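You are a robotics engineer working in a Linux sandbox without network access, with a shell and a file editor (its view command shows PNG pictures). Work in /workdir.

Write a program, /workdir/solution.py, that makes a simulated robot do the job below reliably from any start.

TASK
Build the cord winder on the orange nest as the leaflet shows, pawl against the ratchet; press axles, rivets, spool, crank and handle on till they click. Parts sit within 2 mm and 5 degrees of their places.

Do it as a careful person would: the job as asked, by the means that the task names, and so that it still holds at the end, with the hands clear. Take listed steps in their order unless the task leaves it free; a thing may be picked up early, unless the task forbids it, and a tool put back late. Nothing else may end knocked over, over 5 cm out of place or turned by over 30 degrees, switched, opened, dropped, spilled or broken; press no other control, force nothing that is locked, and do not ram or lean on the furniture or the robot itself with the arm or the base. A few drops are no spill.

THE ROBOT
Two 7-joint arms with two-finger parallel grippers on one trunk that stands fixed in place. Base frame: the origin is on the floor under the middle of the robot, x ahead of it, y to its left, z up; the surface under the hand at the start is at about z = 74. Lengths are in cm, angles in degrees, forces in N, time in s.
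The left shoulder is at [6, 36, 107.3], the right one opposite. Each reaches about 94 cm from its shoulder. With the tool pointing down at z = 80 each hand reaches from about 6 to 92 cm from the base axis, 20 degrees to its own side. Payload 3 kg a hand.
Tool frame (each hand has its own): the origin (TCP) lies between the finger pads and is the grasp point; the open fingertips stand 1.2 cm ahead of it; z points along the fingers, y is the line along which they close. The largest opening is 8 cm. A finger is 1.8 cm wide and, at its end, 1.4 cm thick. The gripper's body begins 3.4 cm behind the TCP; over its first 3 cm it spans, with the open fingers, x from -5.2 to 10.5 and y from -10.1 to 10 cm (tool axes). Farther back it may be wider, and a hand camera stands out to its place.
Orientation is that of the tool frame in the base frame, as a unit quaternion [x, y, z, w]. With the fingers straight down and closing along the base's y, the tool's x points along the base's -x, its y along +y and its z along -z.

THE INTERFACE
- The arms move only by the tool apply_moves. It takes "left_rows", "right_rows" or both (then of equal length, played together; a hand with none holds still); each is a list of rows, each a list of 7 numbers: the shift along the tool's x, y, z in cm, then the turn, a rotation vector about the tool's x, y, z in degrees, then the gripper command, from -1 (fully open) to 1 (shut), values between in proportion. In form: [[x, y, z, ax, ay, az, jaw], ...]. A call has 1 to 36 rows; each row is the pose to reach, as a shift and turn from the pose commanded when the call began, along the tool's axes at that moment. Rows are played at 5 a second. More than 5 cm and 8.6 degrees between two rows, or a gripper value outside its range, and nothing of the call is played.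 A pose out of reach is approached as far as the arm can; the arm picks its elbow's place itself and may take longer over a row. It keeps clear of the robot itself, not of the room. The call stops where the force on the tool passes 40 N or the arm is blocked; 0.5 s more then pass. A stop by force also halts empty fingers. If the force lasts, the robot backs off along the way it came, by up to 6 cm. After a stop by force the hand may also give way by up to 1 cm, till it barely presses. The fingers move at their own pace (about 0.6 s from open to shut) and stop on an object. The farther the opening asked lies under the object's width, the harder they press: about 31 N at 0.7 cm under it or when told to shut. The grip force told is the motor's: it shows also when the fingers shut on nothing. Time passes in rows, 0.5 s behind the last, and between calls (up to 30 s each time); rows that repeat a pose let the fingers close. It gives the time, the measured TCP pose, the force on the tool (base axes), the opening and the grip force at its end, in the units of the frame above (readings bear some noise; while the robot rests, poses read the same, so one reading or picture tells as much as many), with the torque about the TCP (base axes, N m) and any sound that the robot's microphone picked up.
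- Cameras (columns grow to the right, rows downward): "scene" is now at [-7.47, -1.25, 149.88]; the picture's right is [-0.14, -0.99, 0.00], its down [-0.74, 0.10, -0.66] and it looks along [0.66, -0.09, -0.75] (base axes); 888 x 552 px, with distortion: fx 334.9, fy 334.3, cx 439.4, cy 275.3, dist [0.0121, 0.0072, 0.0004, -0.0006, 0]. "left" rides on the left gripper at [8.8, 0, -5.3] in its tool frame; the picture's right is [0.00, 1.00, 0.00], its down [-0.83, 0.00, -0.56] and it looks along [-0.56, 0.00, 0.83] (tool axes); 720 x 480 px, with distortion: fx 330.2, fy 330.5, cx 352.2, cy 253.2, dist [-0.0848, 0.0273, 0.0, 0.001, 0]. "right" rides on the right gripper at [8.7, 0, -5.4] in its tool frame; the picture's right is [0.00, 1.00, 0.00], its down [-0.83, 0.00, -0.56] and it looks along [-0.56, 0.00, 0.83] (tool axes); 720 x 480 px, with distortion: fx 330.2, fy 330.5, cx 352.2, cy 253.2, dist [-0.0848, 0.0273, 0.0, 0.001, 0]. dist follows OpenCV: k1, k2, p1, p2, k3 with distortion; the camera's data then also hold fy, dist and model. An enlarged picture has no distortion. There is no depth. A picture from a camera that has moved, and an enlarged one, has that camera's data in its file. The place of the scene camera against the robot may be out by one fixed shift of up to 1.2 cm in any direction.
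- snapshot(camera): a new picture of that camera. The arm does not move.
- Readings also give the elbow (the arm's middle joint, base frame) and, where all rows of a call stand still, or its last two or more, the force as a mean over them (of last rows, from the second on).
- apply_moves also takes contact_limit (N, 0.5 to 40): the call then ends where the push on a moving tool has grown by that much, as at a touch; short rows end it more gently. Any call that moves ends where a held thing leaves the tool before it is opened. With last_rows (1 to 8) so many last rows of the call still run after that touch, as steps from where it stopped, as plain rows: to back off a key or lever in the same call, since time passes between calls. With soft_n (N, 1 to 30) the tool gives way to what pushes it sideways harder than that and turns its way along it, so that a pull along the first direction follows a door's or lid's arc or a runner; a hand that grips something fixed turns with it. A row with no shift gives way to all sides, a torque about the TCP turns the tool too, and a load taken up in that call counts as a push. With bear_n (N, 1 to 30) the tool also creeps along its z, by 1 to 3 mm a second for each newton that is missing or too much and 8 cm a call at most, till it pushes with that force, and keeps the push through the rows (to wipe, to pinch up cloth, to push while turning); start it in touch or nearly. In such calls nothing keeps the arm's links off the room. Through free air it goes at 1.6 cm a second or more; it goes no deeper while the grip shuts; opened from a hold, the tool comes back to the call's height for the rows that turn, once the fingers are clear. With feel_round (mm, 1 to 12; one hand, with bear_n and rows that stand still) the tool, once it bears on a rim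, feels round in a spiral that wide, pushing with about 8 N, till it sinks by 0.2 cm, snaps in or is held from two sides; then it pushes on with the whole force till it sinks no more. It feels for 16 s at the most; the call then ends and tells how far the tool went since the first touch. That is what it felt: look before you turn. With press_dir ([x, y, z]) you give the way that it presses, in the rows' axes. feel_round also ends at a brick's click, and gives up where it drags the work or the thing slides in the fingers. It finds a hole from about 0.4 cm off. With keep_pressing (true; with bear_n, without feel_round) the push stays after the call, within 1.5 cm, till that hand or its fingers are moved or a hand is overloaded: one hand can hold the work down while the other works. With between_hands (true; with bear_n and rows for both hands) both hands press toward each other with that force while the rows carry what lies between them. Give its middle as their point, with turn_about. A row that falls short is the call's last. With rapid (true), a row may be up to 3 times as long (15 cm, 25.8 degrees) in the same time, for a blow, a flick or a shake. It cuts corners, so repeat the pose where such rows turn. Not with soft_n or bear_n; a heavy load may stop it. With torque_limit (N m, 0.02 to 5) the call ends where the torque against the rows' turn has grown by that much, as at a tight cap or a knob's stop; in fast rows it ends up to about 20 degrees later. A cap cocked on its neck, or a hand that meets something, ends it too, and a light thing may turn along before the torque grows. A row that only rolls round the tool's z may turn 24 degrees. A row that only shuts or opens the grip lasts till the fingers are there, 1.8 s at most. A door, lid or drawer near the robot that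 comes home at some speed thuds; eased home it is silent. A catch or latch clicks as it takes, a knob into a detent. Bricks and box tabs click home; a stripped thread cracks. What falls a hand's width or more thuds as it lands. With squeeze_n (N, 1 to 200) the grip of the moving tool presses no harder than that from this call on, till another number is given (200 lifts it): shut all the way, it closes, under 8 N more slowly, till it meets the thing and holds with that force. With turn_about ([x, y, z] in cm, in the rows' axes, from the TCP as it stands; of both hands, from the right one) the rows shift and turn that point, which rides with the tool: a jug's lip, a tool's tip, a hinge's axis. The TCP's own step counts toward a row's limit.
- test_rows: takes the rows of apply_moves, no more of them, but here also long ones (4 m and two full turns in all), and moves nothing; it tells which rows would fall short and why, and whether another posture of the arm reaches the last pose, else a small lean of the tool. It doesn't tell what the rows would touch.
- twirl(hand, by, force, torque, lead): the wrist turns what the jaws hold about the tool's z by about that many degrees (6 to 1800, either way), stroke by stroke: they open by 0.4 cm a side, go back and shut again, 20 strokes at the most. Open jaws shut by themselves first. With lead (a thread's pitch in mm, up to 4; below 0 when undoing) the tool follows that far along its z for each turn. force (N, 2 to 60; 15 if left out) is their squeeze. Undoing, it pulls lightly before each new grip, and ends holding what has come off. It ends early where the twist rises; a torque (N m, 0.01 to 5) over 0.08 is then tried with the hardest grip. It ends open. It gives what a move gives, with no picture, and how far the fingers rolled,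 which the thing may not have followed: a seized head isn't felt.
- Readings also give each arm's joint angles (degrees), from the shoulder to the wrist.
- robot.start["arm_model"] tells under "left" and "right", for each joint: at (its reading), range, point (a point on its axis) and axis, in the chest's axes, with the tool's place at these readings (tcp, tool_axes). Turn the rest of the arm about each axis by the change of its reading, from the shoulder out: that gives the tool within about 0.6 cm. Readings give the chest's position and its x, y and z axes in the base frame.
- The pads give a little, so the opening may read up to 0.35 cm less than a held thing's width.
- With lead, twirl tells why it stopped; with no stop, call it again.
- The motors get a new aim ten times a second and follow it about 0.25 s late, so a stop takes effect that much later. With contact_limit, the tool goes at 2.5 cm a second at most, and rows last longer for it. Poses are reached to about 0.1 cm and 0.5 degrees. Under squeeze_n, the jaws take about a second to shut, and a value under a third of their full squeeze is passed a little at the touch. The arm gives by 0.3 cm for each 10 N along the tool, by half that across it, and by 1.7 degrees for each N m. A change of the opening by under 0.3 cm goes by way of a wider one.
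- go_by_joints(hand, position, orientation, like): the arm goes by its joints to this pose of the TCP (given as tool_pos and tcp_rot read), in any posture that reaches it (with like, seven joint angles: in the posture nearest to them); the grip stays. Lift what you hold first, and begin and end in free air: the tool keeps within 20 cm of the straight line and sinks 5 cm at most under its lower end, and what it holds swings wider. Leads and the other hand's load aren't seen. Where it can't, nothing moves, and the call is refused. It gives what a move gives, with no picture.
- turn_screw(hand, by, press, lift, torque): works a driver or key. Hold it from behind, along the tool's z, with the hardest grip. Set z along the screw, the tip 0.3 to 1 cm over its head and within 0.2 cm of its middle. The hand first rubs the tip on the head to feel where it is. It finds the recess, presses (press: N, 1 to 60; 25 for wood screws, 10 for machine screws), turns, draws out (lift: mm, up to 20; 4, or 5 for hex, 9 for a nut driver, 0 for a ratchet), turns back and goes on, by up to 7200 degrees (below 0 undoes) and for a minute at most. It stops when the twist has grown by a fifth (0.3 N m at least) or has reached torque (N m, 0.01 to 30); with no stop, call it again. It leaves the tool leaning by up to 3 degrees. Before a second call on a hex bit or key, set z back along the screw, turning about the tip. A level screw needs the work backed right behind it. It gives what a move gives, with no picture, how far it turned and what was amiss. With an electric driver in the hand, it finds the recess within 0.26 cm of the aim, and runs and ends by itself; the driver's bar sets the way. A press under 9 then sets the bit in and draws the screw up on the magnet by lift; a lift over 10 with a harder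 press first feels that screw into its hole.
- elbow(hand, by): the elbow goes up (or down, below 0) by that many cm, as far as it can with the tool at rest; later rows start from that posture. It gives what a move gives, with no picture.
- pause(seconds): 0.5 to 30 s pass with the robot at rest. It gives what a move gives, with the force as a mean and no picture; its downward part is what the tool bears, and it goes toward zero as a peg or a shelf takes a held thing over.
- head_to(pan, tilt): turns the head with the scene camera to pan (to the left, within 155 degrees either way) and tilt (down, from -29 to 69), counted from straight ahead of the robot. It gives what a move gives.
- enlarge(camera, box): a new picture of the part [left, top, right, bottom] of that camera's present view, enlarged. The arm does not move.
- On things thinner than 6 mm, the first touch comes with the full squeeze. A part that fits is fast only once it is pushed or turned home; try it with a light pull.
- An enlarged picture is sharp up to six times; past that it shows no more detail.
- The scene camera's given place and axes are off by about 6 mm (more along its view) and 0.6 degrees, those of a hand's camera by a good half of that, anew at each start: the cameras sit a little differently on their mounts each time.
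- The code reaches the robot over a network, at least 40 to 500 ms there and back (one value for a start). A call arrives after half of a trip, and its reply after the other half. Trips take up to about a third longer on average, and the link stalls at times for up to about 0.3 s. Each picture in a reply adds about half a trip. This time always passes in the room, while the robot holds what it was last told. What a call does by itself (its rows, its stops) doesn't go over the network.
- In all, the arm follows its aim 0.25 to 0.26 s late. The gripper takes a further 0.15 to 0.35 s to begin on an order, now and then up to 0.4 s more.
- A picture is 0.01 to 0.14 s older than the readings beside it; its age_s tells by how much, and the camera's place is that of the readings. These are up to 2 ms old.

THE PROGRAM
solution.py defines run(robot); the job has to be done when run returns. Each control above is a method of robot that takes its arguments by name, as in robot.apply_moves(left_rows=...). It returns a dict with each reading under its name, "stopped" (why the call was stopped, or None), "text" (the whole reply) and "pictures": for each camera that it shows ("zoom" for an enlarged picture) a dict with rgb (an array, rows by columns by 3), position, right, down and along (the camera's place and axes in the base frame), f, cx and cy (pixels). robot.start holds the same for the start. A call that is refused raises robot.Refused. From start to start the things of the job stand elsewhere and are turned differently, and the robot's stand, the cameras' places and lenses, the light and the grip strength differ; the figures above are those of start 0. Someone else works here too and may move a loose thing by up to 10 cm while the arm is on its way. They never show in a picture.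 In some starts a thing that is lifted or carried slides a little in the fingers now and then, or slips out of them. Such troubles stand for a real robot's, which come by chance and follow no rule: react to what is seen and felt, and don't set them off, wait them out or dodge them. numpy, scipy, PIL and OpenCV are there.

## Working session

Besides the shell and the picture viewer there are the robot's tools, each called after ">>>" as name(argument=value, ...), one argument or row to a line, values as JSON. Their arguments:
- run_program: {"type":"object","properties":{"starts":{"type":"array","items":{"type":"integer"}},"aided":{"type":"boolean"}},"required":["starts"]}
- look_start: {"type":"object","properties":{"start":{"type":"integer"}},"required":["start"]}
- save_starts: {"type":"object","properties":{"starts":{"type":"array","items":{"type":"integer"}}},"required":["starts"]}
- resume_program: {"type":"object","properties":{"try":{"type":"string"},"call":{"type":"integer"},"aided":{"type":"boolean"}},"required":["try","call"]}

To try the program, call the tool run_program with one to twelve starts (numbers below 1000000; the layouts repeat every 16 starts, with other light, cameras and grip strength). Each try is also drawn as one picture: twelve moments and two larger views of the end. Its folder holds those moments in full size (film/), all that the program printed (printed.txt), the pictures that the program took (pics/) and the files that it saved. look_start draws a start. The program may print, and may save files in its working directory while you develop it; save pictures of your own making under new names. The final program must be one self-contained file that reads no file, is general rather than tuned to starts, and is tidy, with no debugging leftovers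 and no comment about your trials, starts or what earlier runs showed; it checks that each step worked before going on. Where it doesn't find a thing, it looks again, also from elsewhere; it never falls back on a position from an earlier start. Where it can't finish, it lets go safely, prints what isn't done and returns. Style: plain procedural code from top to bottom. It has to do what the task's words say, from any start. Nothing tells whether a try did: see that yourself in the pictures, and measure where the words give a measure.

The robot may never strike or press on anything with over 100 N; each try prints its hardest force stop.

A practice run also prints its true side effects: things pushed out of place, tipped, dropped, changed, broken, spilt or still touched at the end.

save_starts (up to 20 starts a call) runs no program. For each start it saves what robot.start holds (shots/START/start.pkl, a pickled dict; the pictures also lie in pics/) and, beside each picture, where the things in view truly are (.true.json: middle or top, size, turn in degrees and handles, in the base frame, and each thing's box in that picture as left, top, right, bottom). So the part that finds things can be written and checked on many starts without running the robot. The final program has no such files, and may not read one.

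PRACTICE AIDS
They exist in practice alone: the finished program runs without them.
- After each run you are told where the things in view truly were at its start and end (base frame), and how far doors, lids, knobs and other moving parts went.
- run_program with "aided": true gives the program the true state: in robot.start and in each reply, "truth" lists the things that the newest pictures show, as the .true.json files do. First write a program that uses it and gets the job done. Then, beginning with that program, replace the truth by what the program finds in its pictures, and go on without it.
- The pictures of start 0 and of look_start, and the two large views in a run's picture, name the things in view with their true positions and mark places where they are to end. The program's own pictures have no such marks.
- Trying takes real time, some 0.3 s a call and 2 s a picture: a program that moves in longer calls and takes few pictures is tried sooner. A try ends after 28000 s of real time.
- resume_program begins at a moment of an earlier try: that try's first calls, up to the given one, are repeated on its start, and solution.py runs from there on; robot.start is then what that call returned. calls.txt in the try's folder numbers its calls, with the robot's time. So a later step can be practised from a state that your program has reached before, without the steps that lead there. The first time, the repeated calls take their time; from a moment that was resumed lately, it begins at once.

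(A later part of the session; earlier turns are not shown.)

```bash
cd /workdir && cat src/40_survey.py && cat t8.py && wc -l src/*.py solution.py
```

```text
# ---------------------------------------------------------------- finding the parts

# The least and the most that the lump of a part can measure, in cubic cm.
VOLUME = {"case": (30, 400), "cover": (60, 900), "blue": (5, 80), "green": (4, 60), "yellow": (5, 60),
          "spacer": (0.09, 5), "spool": (10, 120), "handle": (1, 20), "crank": (1.5, 40), "pawl": (0.2, 9),
          "rivet": (0.09, 6), "axle": (0.09, 6)}

# The places for pictures of the whole bench: ahead of the nest and to the hand's side of it, the yaw and the pitch.
LOOKOUTS = [(-20, 32, 0, 0), (-20, 10, 0, 0), (0, 10, 0, 0), (0, 32, 0, 0),
            (12, 32, 180, -12), (12, 10, 180, -12), (-6, 10, 180, -12), (-6, 32, 180, -12)]


def lumps(views):
    """The points of each lump that all pictures agree to be like a part, largest first."""
    cell, heights = 0.2, np.arange(0.25, 9.5 if "change" in views[0] else 4.3, 0.4)
    pros, cons = np.zeros((2, len(heights), 331, 501), np.float32)
    for view in views:
        if view["like"].max() > 0:
            for layer, height in enumerate(heights):
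                frame = W["nest"] @ shift(0, -3, height - PLATE)
                corners = np.float32([[0, 0], [500, 0], [0, 330], [500, 330]])
                toward = apply(inverse(view["T"]) @ frame, np.c_[corners[:3] * cell - [50, 33], np.zeros(3)])
                camera = np.array([[view["f"], 0, view["centre"][0]], [0, view["f"], view["centre"][1]], [0, 0, 1]])
                warp = camera @ np.c_[(toward[1] - toward[0]) / 500, (toward[2] - toward[0]) / 330, toward[0]]
                like = view["like"] if height > PLATE else view["like"] * view["open"]
                seen = cv2.warpPerspective(like, warp, (501, 331), flags=cv2.INTER_LINEAR | cv2.WARP_INVERSE_MAP)
                pros[layer] += np.maximum(seen, 0)
                cons[layer] += np.maximum(-seen, 0)
    labels = ndimage.label((pros > 1.5) & (pros > min(4, len(views) / 2) * cons), np.ones((3, 3, 3)))[0]
    found = []
    for index, box in enumerate(ndimage.find_objects(labels)):
        layers, rows, columns = (np.argwhere(labels[box] == index + 1) + [axis.start for axis in box]).T
        points = apply(W["nest"], np.c_[columns * cell - 50, rows * cell - 36, heights[layers] - PLATE])
        if len(points) >= 6:
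            found.append(points)
    return sorted(found, key=len, reverse=True)


def best_views(views, point):
    """The four pictures that show a point best, from different sides."""
    chosen = []
    usable = [view for view in views if in_picture(view, project(view, point), 8)
              and sample(view["free"], project(view, point[None]))[0] > 0.5]

    def worth(view):
        ray = point - view["T"][:3, 3]
        apart = min([angle_between(ray, point - other["T"][:3, 3]) for other in chosen] + [45])
        return apart / 45 - np.linalg.norm(ray) / 40 - 0.5 * (angle_between(ray, -UP) < 15)

    while usable and len(chosen) < 4:
        chosen.append(usable.pop(int(np.argmax([worth(view) for view in usable]))))
    return chosen


def lacking(kind):
    return [part for part in W["parts"] if part["kind"] == kind and part["pose"] is None]


def halves(points):
    """The two ends of a lump that may be two parts in touch."""
    along = (points - points.mean(0))[:, :2]
    along = along @ np.linalg.eigh(along.T @ along)[1][:, 1]
    return [half for half in (points[along < 0], points[along > 0]) if len(half) > 10]


def readings(points, kinds, views):
    """The best merit and middle of a lump, and its merit and pose as a part of each kind that it may be."""
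    point, volume = points.mean(0), len(points) * 0.016
    own, offers = best_views(views, point), {}
    for kind in kinds:
        least, most = VOLUME[kind]
        if least < volume < most and len(own) > 1:
            point[2] = level_under(point) + MIDDLE[kind][2] if kind in ("case", "cover") else points[:, 2].mean()
            near = patches(kind, point, own, 0.05 + 0.005 * SIZE[kind])
            offers[kind] = likeliest(kind, search(kind, point, near), near)
    if not offers:
        return 0, point, offers
    kind = max(offers, key=lambda name: offers[name][0])
    return offers[kind][0], apply(offers[kind][1], MIDDLE[kind]), offers


def identify(views, kinds, colour):
    """Gives the lumps of one colour to those parts of some kinds that have no known place."""
    kinds = [kind for kind in kinds if lacking(kind)]
    if not kinds:
        return
    for view in views:
        likeness(view, colour)
    wanted = [part for kind in kinds for part in lacking(kind)]
    found = lumps(views)[:sum(COUNT[kind] for kind in kinds) + 7]
    places = [readings(points, kinds, views) for points in found]
    if sum(place[0] > 0.8 for place in places) < len(wanted):
        places += [readings(half, kinds, views) for points, place in zip(found, places) if place[0] < 0.8
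                   for half in halves(points)]
    places = sorted([place for place in places if place[0] > 0], key=lambda place: -place[0])
    places = [offers for k, (_, middle, offers) in enumerate(places)
              if all(np.linalg.norm(middle - other) > 1 for _, other, _ in places[:k])]
    gains = np.array([[max(offers.get(part["kind"], [0])[0] - 0.4, 0) for offers in places] for part in wanted])
    for row, column in zip(*linear_sum_assignment(gains, maximize=True)):
        if gains[row, column] > 0:
            wanted[row]["pose"] = places[column][wanted[row]["kind"]][1]
            wanted[row]["score"] = places[column][wanted[row]["kind"]][0]  #DBG


def survey():
    """Pictures of the whole bench, from other places each time."""
    views, askew = [], (1, 0, -1)[W["searches"] % 3]
    for hand in SIDE:
        park(OTHER[hand])
        for ahead, aside, yaw, pitch in LOOKOUTS:
            facing = max(12 * askew - yaw, -184) * SIDE[hand]
            T = tool_frame(W["nest"][:3, 3] + [ahead - 3 * askew, aside * SIDE[hand], 22], facing, pitch)
            while reach_left(hand, T) < 2 and T[0, 3] > 40:
                T[0, 3] -= 1
            if reachable(hand, T):
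                views.append(look(hand, T))
    return views


def find_parts(views):
    """Looks in some pictures for all parts that have no known place."""
    for kinds, colour in ((["blue"], "blue"), (["green"], "green"), (["yellow", "spacer"], "yellow"),
                          (["handle"], "red"), (["case"], "plain"), (["spool"], "spool"), (["cover"], "clear"),
                          (["crank", "pawl", "rivet", "axle"], "plain")):
        identify(views, kinds, colour)
from dev import *
core.log=lambda *a:None
def loadv(f):
    z=json.load(open(f[:-4]+'.json')); g=shift(z['position']); g[:3,:3]=Rotation.from_matrix(np.c_[z['right'],z['down'],z['along']]).as_matrix()
    return dict(given=g,T=g,file=f,f=z['f'],centre=np.array([z['cx'],z['cy']]),rgb=cv2.imread(f)[...,::-1].copy())
F=sorted(glob.glob('runs/037_start156/pics/*zoom.png'),key=lambda f:int(os.path.basename(f).split('_')[0]))
W.clear(); W.update(pickle.load(open('pics/W12.pkl','rb')))
nest=W['nest']
def surveyviews(i0):
    V=[loadv(f) for f in F[i0[0]:i0[1]]]
    for v in V:
        T=v['given']@inverse(LENS); v['camera']='left' if T[1,3]>nest[1,3] else 'right'
        v['hands']=[(T,8.0),(tool_frame([44,-38*SIDE[v['camera']],104]),8.0)]
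    return V
S=[surveyviews(r) for r in ((118,134),(140,156),(159,173))]
ALL=sum(S,[])
marks=apply(nest,np.vstack([SCREWS,[[s*x,y,0.1] for s in (-1,1) for x in (14.3,30.7) for y in (-5.2,10.2)]]))
for hand in SIDE:
    own=[v for v in ALL if v['camera']==hand]
    def take(x):
        W['camera'][hand].update(shift=x[:3],error=shift(x[3:6])@turn(x[6:]))
        for v in own: correct(v)
    x=np.zeros(9)
    for reach in (1.2,0.5,0.3):
        take(x); sg=[(v,m,screw_in(v,m,reach)) for v in own for m in marks]; sg=[s for s in sg if s[2] is not None]
        def res(x):
            take(x); return np.r_[np.ravel([(project(v,m)-p)*30/v['f'] for v,m,p in sg])/0.02,x/0.5]
        x=least_squares(res,x,loss='soft_l1',f_scale=2).x
    print(hand,len(sg),np.sqrt(np.mean(res(x)[:-9]**2))*0.2,x.round(2))
for p in W['parts']: p['pose']=None; p.pop('fine',None); p.update(doubts=0,balks=0)
W['case']=nest
def seat(kind,at):
    p=next(p for p in W['parts'] if p['kind']==kind and 'seat' not in p); p['seat']=shift(at); p['pose']=nest@shift(at)
for st in STEPS[:4]: seat(*st)
set_white(S[0])
pickle.dump(({k:v for k,v in W.items() if k!='ground'},S),open('/tmp/s156.pkl','wb'))
   395 src/10_base.py
   141 src/15_shapes.py
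   105 src/20_calib.py
   167 src/30_see.py
    94 src/33_room.py
   199 src/35_fit.py
   160 src/37_inspect.py
   127 src/40_survey.py
   336 src/50_grips.py
   331 src/60_handling.py
   417 src/70_assembly.py
  2440 solution.py
  4912 total
```

```bash
cd /workdir && cat src/35_fit.py src/37_inspect.py
```

```text
# ---------------------------------------------------------------- fitting shapes to pictures

FLAT = np.eye(6)[[0, 1, 5]]
LEVEL = np.eye(6)[[0, 1, 2, 5]]
FINE = (0.15, 0.1, 0.07, 0.05)

# The ways in which a part may lie other than upright: how far it is tipped, and which of its sides is then down.
LYING = {"case": [], "cover": [], "crank": [(25, -90), (90, -9), (90, -171), (162, 90)],
         "pawl": [(90, 35), (90, -157), (170, 118)]}
LYING.update({kind: [(tilt, 0) for tilt in tilts] for kind, tilts in {
    "axle": (65, 95, 180), "rivet": (55, 90, 180), "blue": (30, 65, 117, 180), "yellow": (30, 70, 108, 180),
    "green": (30, 65, 180), "spacer": (35, 90), "spool": (35, 90, 180), "handle": (35, 90, 180)}.items()})
SIGHT_STEPS = 0.15 * np.arange(1, 13)[:, None] ** 1.4


def concealed(view, points):
    """Which points lie behind known things, as a camera sees them."""
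    sight = view["T"][:3, 3] - points
    lines = points[:, None] + (sight / np.linalg.norm(sight, axis=1)[:, None])[:, None] * SIGHT_STEPS
    return (view["heights"][cells(lines)] > np.maximum(lines[..., 2], W["table"]) + 0.1).any(1)


def outline(view, pieces, pose, count):
    """Points on the visible outline of a shape, with their pixels and outward normals, and the shape's mask."""
    into_camera = inverse(view["T"]) @ pose
    mask, starts, ends = np.zeros(view["rgb"].shape[:2], np.uint8), [], []
    for piece in pieces:
        local = apply(into_camera, piece)
        pixels = local[:, :2] / local[:, 2:] * view["f"] + view["centre"]
        order = cv2.convexHull(np.float32(pixels), returnPoints=False)[:, 0]
        cv2.fillConvexPoly(mask, np.int32(np.round(pixels[order] * 16)), 1, shift=4)
        starts.append(local[order])
        ends.append(local[np.r_[order[1:], order[0]]])
    starts, ends = np.vstack(starts), np.vstack(ends)
    runs = ends[:, :2] / ends[:, 2:] - starts[:, :2] / starts[:, 2:]
    lengths = np.linalg.norm(runs, axis=1) + 1e-12
    along = np.interp((np.arange(count) + 0.5) / count * lengths.sum(), np.r_[0, np.cumsum(lengths)],
                      np.arange(len(runs) + 1))
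    edge = along.astype(int)
    local = starts[edge] + (ends - starts)[edge] * (along - edge)[:, None]
    normals = runs[edge, ::-1] * [1, -1] / lengths[edge, None]
    pixels = local[:, :2] / local[:, 2:] * view["f"] + view["centre"]
    points = apply(view["T"], local)
    keep_these = (sample(mask, pixels + 2 * normals) == 0) & in_picture(view, pixels, 2) & ~concealed(view, points)
    return points[keep_these], pixels[keep_these], normals[keep_these], mask


def edge_offsets(view, pixels, normals, reach, sharp):
    """How far out from each outline point the picture shows the part's edge, in pixels, and how clearly."""
    span, width = int(np.ceil(reach / view["cell"])), max(2, int(round(min(reach, 0.22) / view["cell"])))
    lines = pixels[:, None] + normals[:, None] * (np.arange(-span - width, span + width) + 0.5)[:, None]
    sums = np.pad(np.cumsum(sample(view["like"], lines, cv2.BORDER_CONSTANT), 1), ((0, 0), (1, 0))) / width
    inner, outer = sums[:, width:-width] - sums[:, :-2 * width], sums[:, 2 * width:] - sums[:, width:-width]
    response = np.sqrt(np.clip(inner + 0.05, 0, 1) * np.clip(0.05 - outer, 0, 1)) - 0.05
    if sharp:
        colours = sample(view["smooth"], lines)
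        steps = np.linalg.norm(np.diff(colours, axis=1), axis=2)[:, width - 1:2 * span + width] * view["grain"]
        free = sample(view["free"], lines[:, width - 1:2 * span + width], cv2.BORDER_CONSTANT) > 0.99
        response = (0.6 * np.maximum(response, 0) + 0.4 + 0.1 * (inner - outer)) * steps / (steps + 0.4) * free
    offsets = np.arange(-span, span + 1)
    response = np.maximum(response, 0) * np.exp(-0.5 * (offsets / span) ** 2)
    best = np.clip(response.argmax(1), 1, 2 * span - 1)
    before, peak, after = (response[np.arange(len(best)), best + k] for k in (-1, 0, 1))
    return offsets[best] + np.clip((before - after) / (2 * (before - 2 * peak + after) - 1e-9), -1, 1), peak


def fit(kind, pose, views, reaches, freedom=np.eye(6), sharp=False, pieces=None):
    """Moves a pose till the shape's outline lies on the part's edges; freedom spans the shifts and turns allowed."""
    pieces = pieces or SHAPE[kind]
    for reach in reaches:
        pivot, slopes, gaps, weights = apply(pose, MIDDLE[kind]), [], [], []
        for view in views:
            points, pixels, normals, _ = outline(view, pieces, pose, 100 + 25 * int(SIZE[kind]) + 12 * len(pieces))
            if len(points):
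                offsets, clear = edge_offsets(view, pixels, normals, reach, sharp)
                depth = (points - view["T"][:3, 3]) @ view["T"][:3, 2]
                forward = -(normals * (pixels - view["centre"])).sum(1) / view["f"]
                outward = np.c_[normals, forward] @ view["T"][:3, :3].T
                slopes.append(np.c_[outward, np.cross(points - pivot, outward) / SIZE[kind]] @ freedom.T)
                gaps.append(offsets * depth / view["f"])
                weights.append(clear)
        if not slopes:
            break
        slopes, gaps, weights = np.vstack(slopes), np.concatenate(gaps), np.concatenate(weights)
        step = np.zeros(len(freedom))
        for _ in range(3):
            trust = weights / (1 + ((gaps - slopes @ step) / (0.3 * reach)) ** 2)
            step = np.linalg.solve((slopes.T * trust) @ slopes + 0.3 * np.eye(len(step)), (slopes.T * trust) @ gaps)
        step = step @ freedom
        pose = shift(pivot + step[:3]) @ turn(np.degrees(step[3:] / SIZE[kind])) @ shift(-pivot) @ pose
    return pose


def agreement(kind, pose, views, pieces=None):
    """How well a shape at a pose covers what looks like the part, and nothing else (0 to 1)."""
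    body = apply(pose, SKIN[kind][::1 + len(SKIN[kind]) // 300])
    hits = misses = 1e-9
    for view in views:
        mask = paint(np.zeros(view["like"].shape, np.uint8), view, pieces or SHAPE[kind], pose, 1)
        near = cv2.dilate(mask, np.ones((2 * int(0.7 / view["cell"]) + 1,) * 2, np.uint8)) > mask
        inside = view["like"][mask > 0]
        against = np.maximum(-inside, 0).sum() - len(inside) * concealed(view, body).mean()
        hits += np.maximum(inside, 0).sum() * view["cell"] ** 2
        misses += (max(against, 0) + np.maximum(view["like"][near], 0).sum() + 0.05 * len(inside)) * view["cell"] ** 2
    return hits / (hits + misses)


def crispness(kind, pose, views, pieces=None):
    """How much of a shape's outline lies on sharp edges in the pictures (0 to 1)."""
    total, count = 0, 1e-9
    for view in views:
        _, pixels, normals, _ = outline(view, pieces or SHAPE[kind], pose, 400 if pieces else 200)
        if len(pixels):
            lines = pixels[:, None] + normals[:, None] * np.arange(-4.5, 5)[:, None] * max(1, 0.02 / view["cell"])
            steps = np.linalg.norm(np.diff(sample(view["smooth"], lines), axis=1), axis=2)
            steps = np.maximum(steps[:, 3:6].max(1) - 0.7 * np.minimum(steps[:, 0], steps[:, -1]), 0)
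            free = sample(view["free"], lines, cv2.BORDER_CONSTANT).min(1) > 0.99
            rarity = free / ((normals @ normals.T) ** 8).sum(1)
            total, count = total + rarity @ (steps ** 2 / (steps ** 2 + 0.15 ** 2)), count + rarity.sum()
    return total / count


def merit(kind, pose, views):
    """How good a reading of the pictures a pose is (up to 1)."""
    unlikely = max(implausibility(kind, pose) - 0.1, 0)
    return (agreement(kind, pose, views) + crispness(kind, pose, views)) / 2 - 0.3 * unlikely


def patches(kind, point, views, cell, slack=1.2, but=None):
    """The surroundings of a point in some pictures, prepared for the fit of a part."""
    radius = SIZE[kind] + slack + 0.6
    out = [patch(view, point, radius, int(2 * radius / cell)) for view in views]
    heights = relief(but, [0.1], "cover")[0.1]
    for view in out:
        likeness(view, COLOUR[kind], but)
        view["heights"] = heights
        view["smooth"] = cv2.GaussianBlur(np.sqrt(np.float32(view["rgb"])), (0, 0), 0.8 * view["grain"])
    return out


def attitudes(kind):
    """For each way in which a part may lie, the upright one first, its turns about the vertical."""
    ways = []
    for tilt, side in [(0, 0)] + LYING[kind]:
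        step = 10 if SIZE[kind] > 5 else 360 if kind in ROUND and tilt % 180 == 0 else 30
        ways.append([spin(angle) @ turn([0, tilt, 0]) @ spin(-side) for angle in range(0, 360, step)])
    return ways


def level_under(point):
    """The height of the table or the plate under a point."""
    x, y, _ = apply(inverse(W["nest"]), point)
    tops = [p[-1, 2] for p in (NEST, *TRAYS, OTHER_KIT[0]) if p[0, 0] < x < p[-1, 0] and p[0, 1] < y < p[-1, 1]]
    return W["nest"][2, 3] + max(tops, default=-PLATE)


def implausibility(kind, pose):
    """How far a pose sinks into the bench or floats over it, in cm."""
    points = apply(inverse(W["nest"]) @ pose, SKIN[kind])
    gaps = points[:, 2] + PLATE
    for piece in (NEST, *TRAYS, OTHER_KIT[0], *PINS):
        inset = np.array([0.1, 0.1, 0]) * (len(piece) > 8)
        outside = np.maximum(piece.min(0) + inset - points, points - piece.max(0) + inset)
        gaps = np.minimum(gaps, outside.max(1))
    return max(-gaps.min(), min(gaps.min(), 0.5))


def settled(kind, pose):
    """The nearest pose in which a part rests on a level surface, on a face that lies under its middle."""
    middle, corners = apply(pose, MIDDLE[kind]), np.vstack(SHAPE[kind])
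    faces = ConvexHull(apply(pose, corners) - middle).equations
    face = faces[np.argmin(faces[:, 3] / np.minimum(faces[:, 2], -1e-6))]
    pose = shift(middle) @ swing(face[:3], -UP) @ shift(-middle) @ pose
    return shift(0, 0, level_under(middle) - apply(pose, corners)[:, 2].min()) @ pose


def search(kind, point, views, tries=2, guess=None):
    """The likely poses of a part near a point: one that stands upright, and the best for each way to lie."""
    def best(poses):
        return max(poses, key=lambda pose: merit(kind, pose, views))

    ways = [sorted((shift(point) @ attitude @ shift(-MIDDLE[kind]) for attitude in way),
                   key=lambda pose: -agreement(kind, pose, views))
            for way in attitudes(kind)]
    standing = best([fit(kind, fit(kind, settled(kind, pose), views, (0.8, 0.5), FLAT), views, (0.3, 0.2), FLAT, True)
                     for pose in ways[0][:3 * tries]])
    poses = [standing] + [best([fit(kind, pose, views, (0.7, 0.4), LEVEL) for pose in way[:tries]])
                          for way in ways[0 if "change" in views[0] else 1:]]
    return [standing] + [fit(kind, fit(kind, pose, views, (0.5, 0.3)), views, (0.3, 0.2, 0.15), sharp=True)
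                         for pose in poses + [guess] * (guess is not None)]


def likeliest(kind, poses, views):
    """The merit and the pose of the best of some poses, of which the first stands upright."""
    merits = [merit(kind, pose, views) + 0.05 * (k == 0) for k, pose in enumerate(poses)]
    log("merits", kind, [(round(tilt_of(pose)), round(float(m), 2)) for pose, m in zip(poses, merits)])  #DBG
    return max(merits), poses[np.argmax(merits)]


# ---------------------------------------------------------------- close looks

def sight_lines(point, radius, eye):
    """Points on the lines from round a point toward a camera."""
    across = unit(np.cross(eye - point, UP + 0.01)) * radius
    return np.array([point + across * side + unit(eye - point) * length
                     for side in (-1, 0, 1) for length in np.arange(radius + 0.3, 9, 0.3)])


def plan_views(hand, point, size, room, floor=7):
    """Three tool poses from which a hand's camera sees a point well, from different sides."""
    offers = []
    for yaw in range(-165, 180, 15):
        for pitch, over, price in ((0, 6, 0), (14, -6, 0.025), (-12, 8, 0.125)):
            for distance in (16 + size, 19 + size, 23 + size):
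                T = viewpoint(point, distance, yaw, pitch, over)
                points = apply(T, gripper_skin(8))
                if points[:, 2].min() > W["table"] + floor and headroom(points, room[1.5]) > 2:
                    eye = (T @ LENS)[:3, 3]
                    lines = sight_lines(point, 0.5 * min(size, 2), eye)
                    blocked = (room[0.1][cells(lines)] > lines[:, 2]).reshape(3, -1).any(1).mean()
                    if reach_left(hand, T) > 1.5:
                        offers.append((T, eye - point, 0.8 * blocked + price + distance / 40))
                    break
    chosen, sides = [], []
    while offers and len(chosen) < 3:
        worth = [min([angle_between(side, other) for other in sides] + [65]) / 65 - cost for _, side, cost in offers]
        T, side, _ = offers.pop(int(np.argmax(worth)))
        if posture(hand, T) is not None:
            chosen.append(T)
            sides.append(side)
    chosen.sort(key=lambda T: posture(hand, T)[6])
    rolls = [abs(posture(hand, T)[6] - joints_of(hand)[6]) for T in chosen]
    return chosen[::-1] if chosen and rolls[-1] < rolls[0] else chosen


def nearer_hand(point):
    return min(SIDE, key=lambda hand: np.linalg.norm(point - W["shoulder"][hand]))


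def take_views(hand, stations, point, radius):
    """Enlarged pictures of the surroundings of a point from some tool poses."""
    if len(stations) < 2:
        raise Trouble("a place cannot be seen from near")
    park(OTHER[hand], go)
    room, views = relief(), []
    for T in stations:
        go(hand, T, room)
        set_jaws(hand, 8.0)
        wait()
        views.append(shoot(hand, point, radius))
    return views


def close_views(part):
    """Pictures of a loose part from three sides."""
    point, size = middle_of(part), SIZE[part["kind"]]
    hand = nearer_hand(point)
    return take_views(hand, plan_views(hand, point, size, relief(part)), point, size + 1.8)


def nest_views():
    """Pictures of the nest, always from the same places, that show what has changed since the last finished step."""
    point = apply(W["nest"], [0, 0, 2.5])
    hand = nearer_hand(point)
    if "stations" not in W:
        W["stations"] = plan_views(hand, point, 6, relief(), 12)
    views = take_views(hand, W["stations"], point, 10)
    for view, before in zip(views, W.get("before", [])):
        mark_change(view, before)
    return views


def rings_seen(views, pose, rings, upward=1):
    """How clearly the pictures show round holes, given as (middle, radius), in a face of a part."""
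    angles = np.arange(24) * np.pi / 12
    circle, steps = np.c_[np.cos(angles), np.sin(angles), 0 * angles], [0]
    for view in views:
        for middle, radius in rings:
            if angle_between(pose[:3, 2] * upward, view["T"][:3, 3] - apply(pose, middle)) < 62:
                inner, outer = (sample(view["smooth"], project(view, apply(pose, middle + circle * (radius + side))))
                                for side in (-0.12, 0.12))
                steps.append(np.linalg.norm(np.median(inner / (outer + 1e-3), 0) - 1))
    return np.sum(steps) / max(len(steps) - 1, 1)


def right_way_round(kind, pose, views):
    """Tells by its holes which way round a part lies whose outline is much the same both ways."""
    if kind in ("case", "cover"):
        rings = [((*at, 0.95), 0.3) for at in BOSSES] if kind == "case" else [((*at, 2.7), r) for at, r in HOLES[:4]]
        log("ends", kind, [round(rings_seen(views, pose @ spin(angle), rings), 3) for angle in (0, 180)])  #DBG
        return max((pose, pose @ spin(180)), key=lambda way: rings_seen(views, way, rings))
    if kind not in BORE and kind != "spacer":
        return pose
    over = pose @ shift(0, 0, HEIGHT[kind]) @ turn([180, 0, 0])
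    if kind == "spacer":
        return min((pose, over), key=tilt_of)
    bores = [rings_seen(views, way, [((0, 0, 0), BORE[kind])], -1) for way in (pose, over)]
    log("bores", kind, np.round(bores, 3), round(tilt_of(pose)))  #DBG
    if max(bores) > 0.15:
        return (pose, over)[np.argmax(bores)]
    return pose if 60 < tilt_of(pose) < 120 and max(bores) == 0 else min((pose, over), key=tilt_of)


def squared(pose):
    """The pose of a round part, turned about its axis so that grips come level and in line with the plates."""
    x, y, _ = (W["nest"][:3, 0] if abs(pose[2, 2]) > 0.9995 else UP) @ pose[:3, :3]
    return pose @ spin(np.degrees(np.arctan2(y, x)))


def fit_teeth(kind, pose, views, freedom):
    """The pose of a gear, with its teeth where the pictures show them; other parts stay as they are."""
    if kind not in TOOTHED:
        return pose
    shares = np.arange(6) / 6
    scores = [agreement(kind, pose @ spin(share * PITCH[kind]), views, TOOTHED[kind]) for share in shares]
    pose = pose @ spin(np.angle(np.exp(2j * np.pi * shares) @ scores) / (2 * np.pi) * PITCH[kind])
    return fit(kind, pose, views, FINE, freedom, True, TOOTHED[kind])


def pinion_phase(pose, views):
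    """The pose of the yellow gear, turned by whole ratchet teeth so that its pinion lies as the pictures show it."""
    angles, wave = np.arange(280) * 2 * np.pi / 280, 0
    ring = apply(pose, np.c_[1.03 * np.cos(angles), 1.03 * np.sin(angles), np.full(280, 1.28)])
    for view in views:
        hidden = paint(np.zeros(view["like"].shape, np.uint8), view, [rod(0.75, 1.3, 3.7)], pose, 1)
        shade = sample(view["smooth"], project(view, ring))[:, :2].sum(1)
        shade = shade - ndimage.uniform_filter1d(shade, 20, mode="wrap")
        shade = np.clip(shade, -2, 2) * (sample(hidden, project(view, ring)) == 0)
        wave += shade @ np.exp(14j * (angles - np.pi / 2))
    return pose @ spin(max(np.arange(8) * PITCH["yellow"],
                           key=lambda angle: np.real(wave * np.exp(-14j * np.radians(angle)))))


def fine_patches(part, point, views):
    return patches(part["kind"], point, views, 0.012 + 0.003 * SIZE[part["kind"]], 0.2, part)


def measure(part, views, hanging):
    """The pose of a part near its last known place, or hanging on its shaft, and how well the worst picture agrees."""
    kind = part["kind"]
    rough = patches(kind, middle_of(part), views, 0.03 + 0.004 * SIZE[kind], but=part)
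    poses = search(kind, middle_of(part), rough, 3, part["pose"])
    poses[0] = max([poses[0]] + [fit(kind, pose, rough, (0.3, 0.2, 0.2), LEVEL, True) for pose in hanging],
                   key=lambda pose: merit(kind, pose, rough))
    fine = fine_patches(part, apply(likeliest(kind, poses, rough)[1], MIDDLE[kind]), views)
    poses = [fit(kind, pose, fine, FINE, np.eye(6) if k else LEVEL, True) for k, pose in enumerate(poses)]
    pose = likeliest(kind, poses, fine)[1]
    resting = fit(kind, settled(kind, pose), fine, FINE, FLAT, True)
    drop = abs(apply(resting, SKIN[kind]) - apply(pose, SKIN[kind]))[:, 2].max()
    rests = drop < 0.25 and implausibility(kind, resting) < 0.1
    pose = right_way_round(kind, resting if rests else pose, fine)
    if kind in ROUND:
        pose = fit_teeth(kind, squared(pose), fine, FLAT if rests else np.eye(6))
    if kind == "yellow":
        pose = pinion_phase(pose, fine)
    part["fine"] = fine  #DBG
    return pose, min([merit(kind, pose, [view]) for view in fine if abs(view["like"]).mean() > 0.2], default=0)
```

```bash
cd /workdir && cat src/70_assembly.py; cat m.py
```

```text
# ---------------------------------------------------------------- seating a part

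# Each step with its seat in the frame of the case.
STEPS = [("case", (0, 0, 0))] + [("axle", (*at, 0.38)) for at in BOSSES] \
    + [(kind, (*BOSSES[k], 1.23)) for kind, k in (("blue", 0), ("yellow", 2), ("pawl", 3), ("green", 1))] \
    + [("spacer", (*BOSSES[k], 2.53)) for k in (1, 3)] \
    + [("cover", (0, 0, 1.0))] + [("rivet", (*at, 2.7)) for at in POSTS] \
    + [("crank", (*BOSSES[0], 3.85)), ("spool", (*BOSSES[2], 3.85)), ("handle", (*CRANK_PIN, 1.6))]
# The height over its seat at which a part meets its hole or shaft.
ENTRY = {"case": 0.85, "axle": 0.62, "blue": 2.55, "yellow": 2.55, "green": 2.55, "pawl": 2.55, "spacer": 1.25,
         "cover": 1.55, "rivet": 1.0, "crank": 1.1, "spool": 1.1, "handle": 1.15}
CLICKING = ("axle", "rivet", "crank", "spool", "handle")
PRESSED = CLICKING + ("case", "cover")
PAWL_OUT, PAWL_IN = -9, 1
# The turn with which a part goes on: the pawl clear of the ratchet, the crank ahead by the play of the gears.
LEAD = {"pawl": PAWL_OUT, "crank": 1}
MESHING_TURNS = {"green": PITCH["green"] * np.array([1, -1, 0.3, 1.3, -0.3, -1.3, 0.5, -0.5, 1.5, -0.7, 0.7]),
                 "pawl": [-3, 3]}


def seating_pose(part, seat):
    """The best tool pose for seating a held part, or None where its grip does not allow it."""
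    T = seat @ spins(np.arange(0, 359, TURN_STEP.get(part["kind"], 15))) @ part["grip"]
    costs = seat_costs(shift(0, 0, 0.15) @ T, part["width"], relief())[part["hand"]]
    log("seating", part["kind"], round(costs.min(), 2))  #DBG
    return cheapest(part["hand"], T, costs, 5)[1] if part["firm"] else None


def threaded(kind, gap):
    """Whether a part that is so much too high has found its hole or shaft."""
    return gap < ENTRY[kind] - (0.7 if kind == "cover" else min(0.35, ENTRY[kind] / 4))


def press_home(hand, kind, T, forces=(16, 23, 30)):
    """Presses harder and harder till a click, or till a part without one is down; tells how much too high it stays."""
    clicks = W["clicks"]
    for newtons in forces:
        gap = tool(hand)[2, 3] - T[2, 3]
        if W["clicks"] > clicks or (gap < 0.15 and kind not in CLICKING) or (newtons > 16 and not threaded(kind, gap)):
            break
        press(hand, newtons)
    ease(hand)
    return tool(hand)[2, 3] - T[2, 3]


def lower(part, T):
    """Lowers a held part as far as it goes toward its seat, and tells how much too high it stays."""
    hand, kind, clicks = part["hand"], part["kind"], W["clicks"]
    gap = sink(hand, T)
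    if W["clicks"] == clicks:
        if kind in ("axle", "rivet") and gap < ENTRY[kind] + 0.25 or kind in ("case", "cover") and gap < 0.5:
            gap = press_home(hand, kind, T)
        elif kind in CLICKING and threaded(kind, gap):
            gap = press_home(hand, kind, T, [9])
    part["clicked"] = W["clicks"] > clicks
    log("LOWER", kind, round(gap, 2), part["clicked"])  #DBG
    return gap


def lower_again(part, T, rise):
    """Lifts a held part a little and lowers it toward another pose."""
    hand = part["hand"]
    above = shift(0, 0, tool(hand)[2, 3] - T[2, 3] + rise) @ T
    move(hand, shift(0, 0, rise) @ tool(hand), above, step=0.5)
    creep(hand, above, tries=2)
    return lower(part, T)


def turned(T, seat, angle):
    """A pose turned about a seat's axis."""
    return seat @ spin(angle) @ inverse(seat) @ T


def swing_in(pawl, seat):
    """Turns the held pawl on its axle till it lies against the ratchet."""
    hand = pawl["hand"]
    angle = PAWL_IN - heading(inverse(seat) @ tool(hand) @ inverse(pawl["grip"]))
    play(hand, [turned(W["aim"][hand], seat, angle * min(k / 6, 1)) for k in range(1, 9)])


def has_twisted(crank):
    """Whether the hand's camera shows that the crank, which nothing guides into line, has turned in the fingers."""
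    pose = tool(crank["hand"]) @ inverse(crank["grip"])
    point = apply(pose, MIDDLE["crank"])
    fine = fine_patches(crank, point, [shoot(crank["hand"], point, SIZE["crank"] + 1.5)])
    seen = max((fit("crank", pose @ spin(angle), fine, (0.2,) + FINE, LEVEL, True) for angle in (0, -6, 6, -12, 12)),
               key=lambda way: crispness("crank", way, fine))
    crank["fine"] = fine; log("TWIST", round(heading(inverse(pose) @ seen), 1), np.round((inverse(pose) @ seen)[:3, 3], 2), round(crispness("crank", seen, fine), 2), round(crispness("crank", pose, fine), 2)); record("twist", crank, seen, 1)  #DBG
    return abs(heading(inverse(pose) @ seen)) > 3


def mount(part, seat, home):
    """Puts a held part on its seat; it stays in the hand where it does not find its hole or shaft."""
    hand, kind, room = part["hand"], part["kind"], relief()
    T = first = turned(home, seat, LEAD.get(kind, 0))
    hover(hand, shift(0, 0, ENTRY[kind] + 1.2) @ T, room)
    creep(hand, shift(0, 0, ENTRY[kind] + 0.25) @ T, 0.8, tries=3)
    gap = np.inf if kind == "crank" and part["misses"] == 1 and has_twisted(part) else lower(part, T)
    for angle in (0, 180, 60, 240, 120, 300):
        if not part["clicked"] and not threaded(kind, gap) and gap < ENTRY[kind] + 0.25:
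            T = shift(apply(spin(angle + 150 + 30 * part["misses"]), [0.08 + 0.09 * part["misses"], 0, 0])) @ first
            gap = lower_again(part, T, 0.3)
    if not part["clicked"] and not threaded(kind, gap):
        move(hand, shift(0, 0, 3) @ tool(hand), step=0.5)
        return
    first = shift((tool(hand) - T)[:3, 3] * [1, 1, 0]) @ T
    for angle in MESHING_TURNS.get(kind, []):
        T = turned(first, seat, angle)
        if 0.2 < gap < 0.75 and room_cost(shift(0, 0, 0.15) @ T[None], (part["width"],), room) < 2:
            gap = lower_again(part, T, 0.45)
    ease(hand)
    if kind == "pawl":
        swing_in(part, seat)
    part["felt"] = part["clicked"] if kind in CLICKING else gap < 0.2
    log("MOUNTED", kind, round(gap, 2), part["felt"])  #DBG
    let_go(hand, part["width"] + 0.7)


def push_down(part, seat):
    """Presses on top of a part that sits on its seat but is not home."""
    kind, clicks = part["kind"], W["clicks"]
    height = {"case": 1.0, "crank": 1.6}.get(kind, HEIGHT[kind])
    log("PUSH DOWN", kind)  #DBG
    room, top = relief(), apply(part["pose"], height * UP)
    poses = np.array([tool_frame(top + (TIP + 0.4) * UP, yaw) for yaw in ANY])
    costs = seat_costs(poses, 0, room)
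    hand = min(SIDE, key=lambda name: costs[name].min())
    part["pushed"], T = True, cheapest(hand, poses, costs[hand])[1]
    if T is None:
        return
    hover(hand, T, room)
    set_jaws(hand, 0)
    creep(hand, T, 0.8, tries=2)
    T[2, 3] = seat[2, 3] + height + TIP
    sink(hand, T)
    gap = press_home(hand, kind, T) if W["clicks"] == clicks else 0
    part["pose"][2, 3] = seat[2, 3] + gap
    part["felt"] = W["clicks"] > clicks if kind in CLICKING else gap < 0.15
    move(hand, shift(0, 0, 3) @ tool(hand), step=0.7)


def the(kind):
    return next(part for part in W["parts"] if part["kind"] == kind)


def seat_of(kind, at):
    """The seat of a step; the handle's is taken a little to the side on which the ratchet holds the crank."""
    return the("crank")["pose"] @ shift(at) @ shift(-0.04, 0, 0) if kind == "handle" else W["case"] @ shift(at)


def seen_on_seat(part, seat, views):
    """How a part lies against its seat in the pictures of the nest, and how well they agree with that."""
    kind = part["kind"]
    fine = fine_patches(part, apply(seat, MIDDLE[kind]), views)
    pose = fit_teeth(kind, fit(kind, seat, fine, (0.3, 0.2) + FINE, LEVEL, True), fine, LEVEL)
    part["fine"] = fine; log("SITS", kind, np.round((inverse(seat) @ pose)[:3, 3], 2), round(heading(inverse(seat) @ pose), 1), "agree %.2f crisp %.2f" % (agreement(kind, pose, fine), crispness(kind, pose, fine, TOOTHED.get(kind))), versus_truth(kind, pose)); record("seat", part, pose, len(views))  #DBG
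    return inverse(seat) @ pose, (agreement(kind, pose, fine) + crispness(kind, pose, fine, TOOTHED.get(kind))) / 2


def near_seat(offset, height):
    return np.linalg.norm(offset[:2, 3]) < 0.3 and -0.3 < offset[2, 3] < height and tilt_of(offset) < 10


def note_nest(views):
    """Keeps pictures of the nest for later comparison, and measures anew where the case is."""
    W["before"] = [{key: value for key, value in view.items() if key != "change"} for view in views]
    fine = fine_patches(the("case"), middle_of(the("case")), W["before"])
    found = fit("case", W["case"], fine, (0.2,) + FINE, FLAT, True)
    log("CASE", np.round((inverse(W["nest"]) @ found)[:3, 3], 3), round(heading(inverse(W["nest"]) @ found), 2), round(merit("case", found, fine), 2), round(crispness("case", found, fine), 2), versus_truth("case", found))  #DBG
    if np.linalg.norm((found - W["nest"])[:2, 3]) < 0.35:
        W["case"] = found
    for part in W["parts"]:
        if "seat" in part:
            part["pose"] = W["case"] @ part["seat"]


def accept(part, seat, offset, views):
    """Counts a part as seated."""
    print(f"Fitted the {part['kind']}, {10 * np.linalg.norm(offset[:3, 3]):.1f} mm from its place.")
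    angle = heading(offset) * (part["kind"] not in ("case", "cover"))
    if part["kind"] == "crank":
        angle = np.degrees(apply(offset, (*CRANK_PIN, 2))[0] / -CRANK_PIN[1])
    part["seat"] = inverse(W["case"]) @ seat @ spin(angle)
    note_nest(views)


def set_pawl(pawl):
    """Turns the seated pawl back against the ratchet where the pictures show that it has swung."""
    pawl["checked"], seat = True, pawl["pose"] @ spin(-heading(pawl["seat"]))
    for _ in range(3):
        seen = {angle: seen_on_seat(pawl, seat @ spin(angle), W["before"]) for angle in (0, PAWL_OUT)}
        angle = max(seen, key=lambda start: seen[start][1])
        angle += heading(seen[angle][0])
        log("PAWL at", round(angle, 1))  #DBG
        pawl["pose"] = seat @ spin(angle)
        plan = not -3 < angle < 3.5 and plan_direct(pawl, seat, relief(pawl))
        if not plan:
            break
        if grasp(pawl, plan):
            swing_in(pawl, seat)
            let_go(plan["hand"], plan["width"] + 0.7)
        W["before"] = [{key: value for key, value in view.items() if key != "change"} for view in nest_views()]


def set_crank(handle):
    """Leads the crank back into line by its handle where the pictures show that pressing that on has turned it."""
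    for tries_left in range(3, -1, -1):
        seat = W["case"] @ shift(*BOSSES[0], 3.85) @ shift(*CRANK_PIN, 1.6)
        seen = {aside: seen_on_seat(handle, seat @ shift(aside, 0, 0), W["before"]) for aside in (0, -0.4, 0.4)}
        aside = max(seen, key=lambda start: seen[start][1])
        offset, score = seen[aside][0][:3, 3] + [aside, 0, 0], seen[aside][1]
        angle, distance = np.degrees(offset[0] / -CRANK_PIN[1]), np.linalg.norm(offset)
        print(f"The crank is {angle:.1f} degrees out of line, its handle {10 * distance:.1f} mm.")
        handle["pose"] = seat @ shift(offset)
        astray = score > 0.7 and (abs(angle) > 2.2 or distance > 0.16)
        plan = astray and tries_left and plan_direct(handle, seat, relief(handle))
        if not plan:
            break
        if grasp(handle, plan):
            creep(plan["hand"], seat @ handle["grip"], tries=3)
            let_go(plan["hand"], plan["width"] + 1)
        note_nest(nest_views())


# ---------------------------------------------------------------- the job

def loose_parts():
    return [part for part in W["parts"] if "seat" not in part and part["pose"] is not None]


def hands_clear():
    for hand in sorted(SIDE, key=lambda name: -tool(name)[2, 3]):
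        park(hand, go if "ground" in W else travel)


def search_bench():
    """Looks for the parts whose places are not known, in turn on the nest and over the whole bench."""
    W["searches"] += 1
    if "before" in W and W["searches"] % 2:
        find_parts(nest_views())
    else:
        hands_clear()
        views = survey()
        for part in loose_parts():
            if "before" not in W or not on_nest(part):
                part["pose"] = None
        if "board" not in W:
            set_white(views)
            find_leaflet(views)
            map_ground()
        find_parts(views)
    log("FOUND", " ".join(p["kind"] + (" MISSING" if p["pose"] is None else " %.2f" % p["score"]) for p in W["parts"] if "seat" not in p))  #DBG


def locate(part, views, seat=None):
    """Measures a loose part, and tells whether it is where it was thought to be."""
    kind = part["kind"]
    over_seat = seat is not None and np.linalg.norm((apply(seat, MIDDLE[kind]) - middle_of(part))[:2]) < 1
    pose, score = measure(part, views, [shift(0, 0, gap) @ seat for gap in np.arange(0, ENTRY[kind], 0.5) if over_seat])
    log("LOCATE", part["kind"], round(score, 2), np.round(pose[:3, 3], 2), round(tilt_of(pose)), versus_truth(part["kind"], pose)); record("near", part, pose, len(views))  #DBG
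    enough = 0.25 if "change" in views[0] else {"case": 0.75, "cover": 0.6}.get(kind, 0.5) - 0.08 * part["doubts"]
    part.update(pose=pose if score > enough else None, felt=False)
    part["doubts"] = 0 if score > max(enough, 0.65) else part["doubts"] + (score <= enough)
    return score > enough


def make_room(part):
    """Takes up what is in the way of a part that cannot be gripped where it lies, or moves it with the fingertips."""
    plan = part["kind"] == "cover" and not on_nest(part) and plan_dragging(part)
    if plan:
        return drag(part, plan)
    own = apply(part["pose"], SKIN[part["kind"]])
    gaps = [(gap_between(own, apply(other["pose"], SKIN[other["kind"]])), other)
            for other in loose_parts() if other is not part]
    for gap, other in sorted(gaps, key=lambda entry: entry[0] + 2 * entry[1]["lifts"]):
        in_the_way = gap + 2 * other["lifts"] < 6
        if in_the_way and plan_shifting(other, relief(other), 20) and locate(other, close_views(other)):
            plan = plan_shifting(other, relief(other), 20)
            if plan:
                return pick(other, plan)
    plan = plan_nudging(part)
    if not plan:
        part["pose"] = None
        raise Trouble(f"the {part['kind']} cannot be gripped where it lies")
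    drag(part, plan)


def take_up(part, seat):
    """Takes a part up for a seat or, with none, to set it aside; the fingers turn a slim, lying part into line."""
    room, lying = relief(part), part["kind"] in SLIM and 60 < tilt_of(part["pose"]) < 120
    for skew in (0, -9, 9, -18, 18) if lying else (0,):
        lined = dict(part, pose=turned(part["pose"], shift(middle_of(part)), skew))
        plan = seat is not None and (plan_direct(lined, seat, room) or plan_shifting(lined, room, 6)
                                     or plan_handover(lined, seat, room))
        plan = plan or plan_shifting(lined, room, 20)
        if plan and (skew == 0 or plan["opening"] > plan["width"] + 1):
            return pick(part, dict(plan, pose=lined["pose"]))
    make_room(part)


def deliver(part, seat):
    """Brings a held part nearer to a seat or, with none, sets it aside."""
    examine(part)
    home = None if seat is None else seating_pose(part, seat)
    if home is not None and part["misses"] < 2:
        part["misses"] += 1
        return mount(part, seat, home)
    part["misses"] = 0
    stands = release_pose(part["kind"], part["grip"], part["width"])[0] < 6
    if seat is None or stands or not hand_over(part, seat):
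        set_down(part)


def advance(kind, at):
    """Does the next thing that a step needs, and tells whether the step is done."""
    if kind == "spacer" and "checked" not in the("pawl"):
        set_pawl(the("pawl"))
    loose = loose_parts()
    carried = [part for part in loose if "hand" in part]
    wanted = [part for part in loose if part["kind"] == kind]
    lost = sum(part["pose"] is None for part in W["parts"])
    if not carried and (not wanted or lost and W["searches"] < 2):
        search_bench()
        return False
    seat = seat_of(kind, at)
    blocking = [part for part in loose if on_nest(part)]
    part = min(carried or blocking or wanted,
               key=lambda part: (not part.get("felt"), part["kind"] == kind,
                                 np.linalg.norm(middle_of(part) - seat[:3, 3])))
    if carried:
        deliver(part, seat if part["kind"] == kind and not any(other is not part for other in blocking) else None)
        return False
    views = nest_views() if blocking and ("before" in W or part.get("felt")) else close_views(part)
    if part["kind"] == kind and part.get("felt"):
        offset, score = seen_on_seat(part, seat, views)
        if score > 0.48 and near_seat(offset, 0.2) or score > 0.3 and kind in CLICKING:
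            accept(part, seat, offset, views)
            return True
    if not locate(part, views, seat if part["kind"] == kind else None):
        return False
    offset = inverse(seat) @ part["pose"]
    on_seat = part["kind"] == kind and (kind in ROUND or abs(heading(offset)) < 15)
    if on_seat and kind in PRESSED and near_seat(offset, ENTRY[kind]) and not part.get("pushed"):
        push_down(part, seat)
    elif on_seat and near_seat(offset, 0.2):
        accept(part, seat, offset, nest_views())
        return True
    else:
        take_up(part, seat if part["kind"] == kind else None)
    return False


def recover():
    """Draws both hands back from whatever they were at."""
    wait()
    for hand in SIDE:
        W["aim"][hand] = tool(hand)
        if gap_between(*(apply(tool(name), gripper_skin(width_of(name))) for name in SIDE)) < 3:
            move(hand, tool(hand) @ shift(0, 0, -5), step=0.7)
    for hand in SIDE:
        if tool(hand)[2, 3] < W["table"] + 14:
            move(hand, shift(0, 0, 5) @ tool(hand), step=0.7)


def install(kind, at):
    """Carries out one step, with new tries after whatever goes wrong."""
    W["searches"], troubles = 0, []
    for _ in range(70):
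        try:
            if troubles and troubles[-1] is not None:
                recover()
            troubles.append(None)
            if advance(kind, at):
                return
        except Exception as trouble:
            log("TROUBLE", repr(trouble), "" if isinstance(trouble, Trouble) else __import__("traceback").format_exc())  #DBG
            print(f"While fitting the {kind}: {trouble}.")
            troubles.append(trouble)
        if W["searches"] > 12 or sum(trouble is not None for trouble in troubles) > 9:
            break
    raise Trouble(next((str(trouble) for trouble in troubles[::-1] if trouble),
                       f"the {kind} is lost or does not go in"))


def prepare():
    """Finds the nest and lists the parts, whose places are not yet known."""
    W["nest"] = W["case"] = calibrate(find_nest())
    W["table"] = W["nest"][2, 3] - PLATE
    W["parts"] = [{"kind": kind, "pose": None, "tried": [], "lifts": 0, "doubts": 0, "balks": 0,
                   "misses": 0, "nudges": 0}
                  for kind in COUNT for _ in range(COUNT[kind])]


def finish():
    """Sets down whatever is still held and takes both hands clear."""
    for action in [recover] + [partial(set_down, part) for part in loose_parts() if "hand" in part] + [hands_clear]:
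        try:
            action()
        except Exception as trouble:
            print(f"While clearing the hands: {trouble}.")


def run(robot):
    begin(robot)
    left = list(STEPS)
    try:
        prepare()
        while left:
            install(*left[0])
            left.pop(0)
        set_crank(the("handle"))
        print("The cord winder is built.")
    except Exception as trouble:
        print(f"Stopped: {trouble}. Not done: {', '.join(kind for kind, _ in left) or 'lining up the crank'}.")
    finish()
import resource
def main():
    if "nest" not in W:
        prepare()
        log("nest", W["nest"][:3, 3], heading(W["nest"]))
    for k, step in enumerate(STEPS):
        if k < W.get("done", 0): continue
        install(*step)
        W["done"] = k + 1
        dump("s%d" % k)
        log("RSS", resource.getrusage(resource.RUSAGE_SELF).ru_maxrss // 1024, "cpu", round(_time.process_time()))
    print("ALL DONE")

def run(robot):
    begin(robot)
    guarded(main)
    finish()
```

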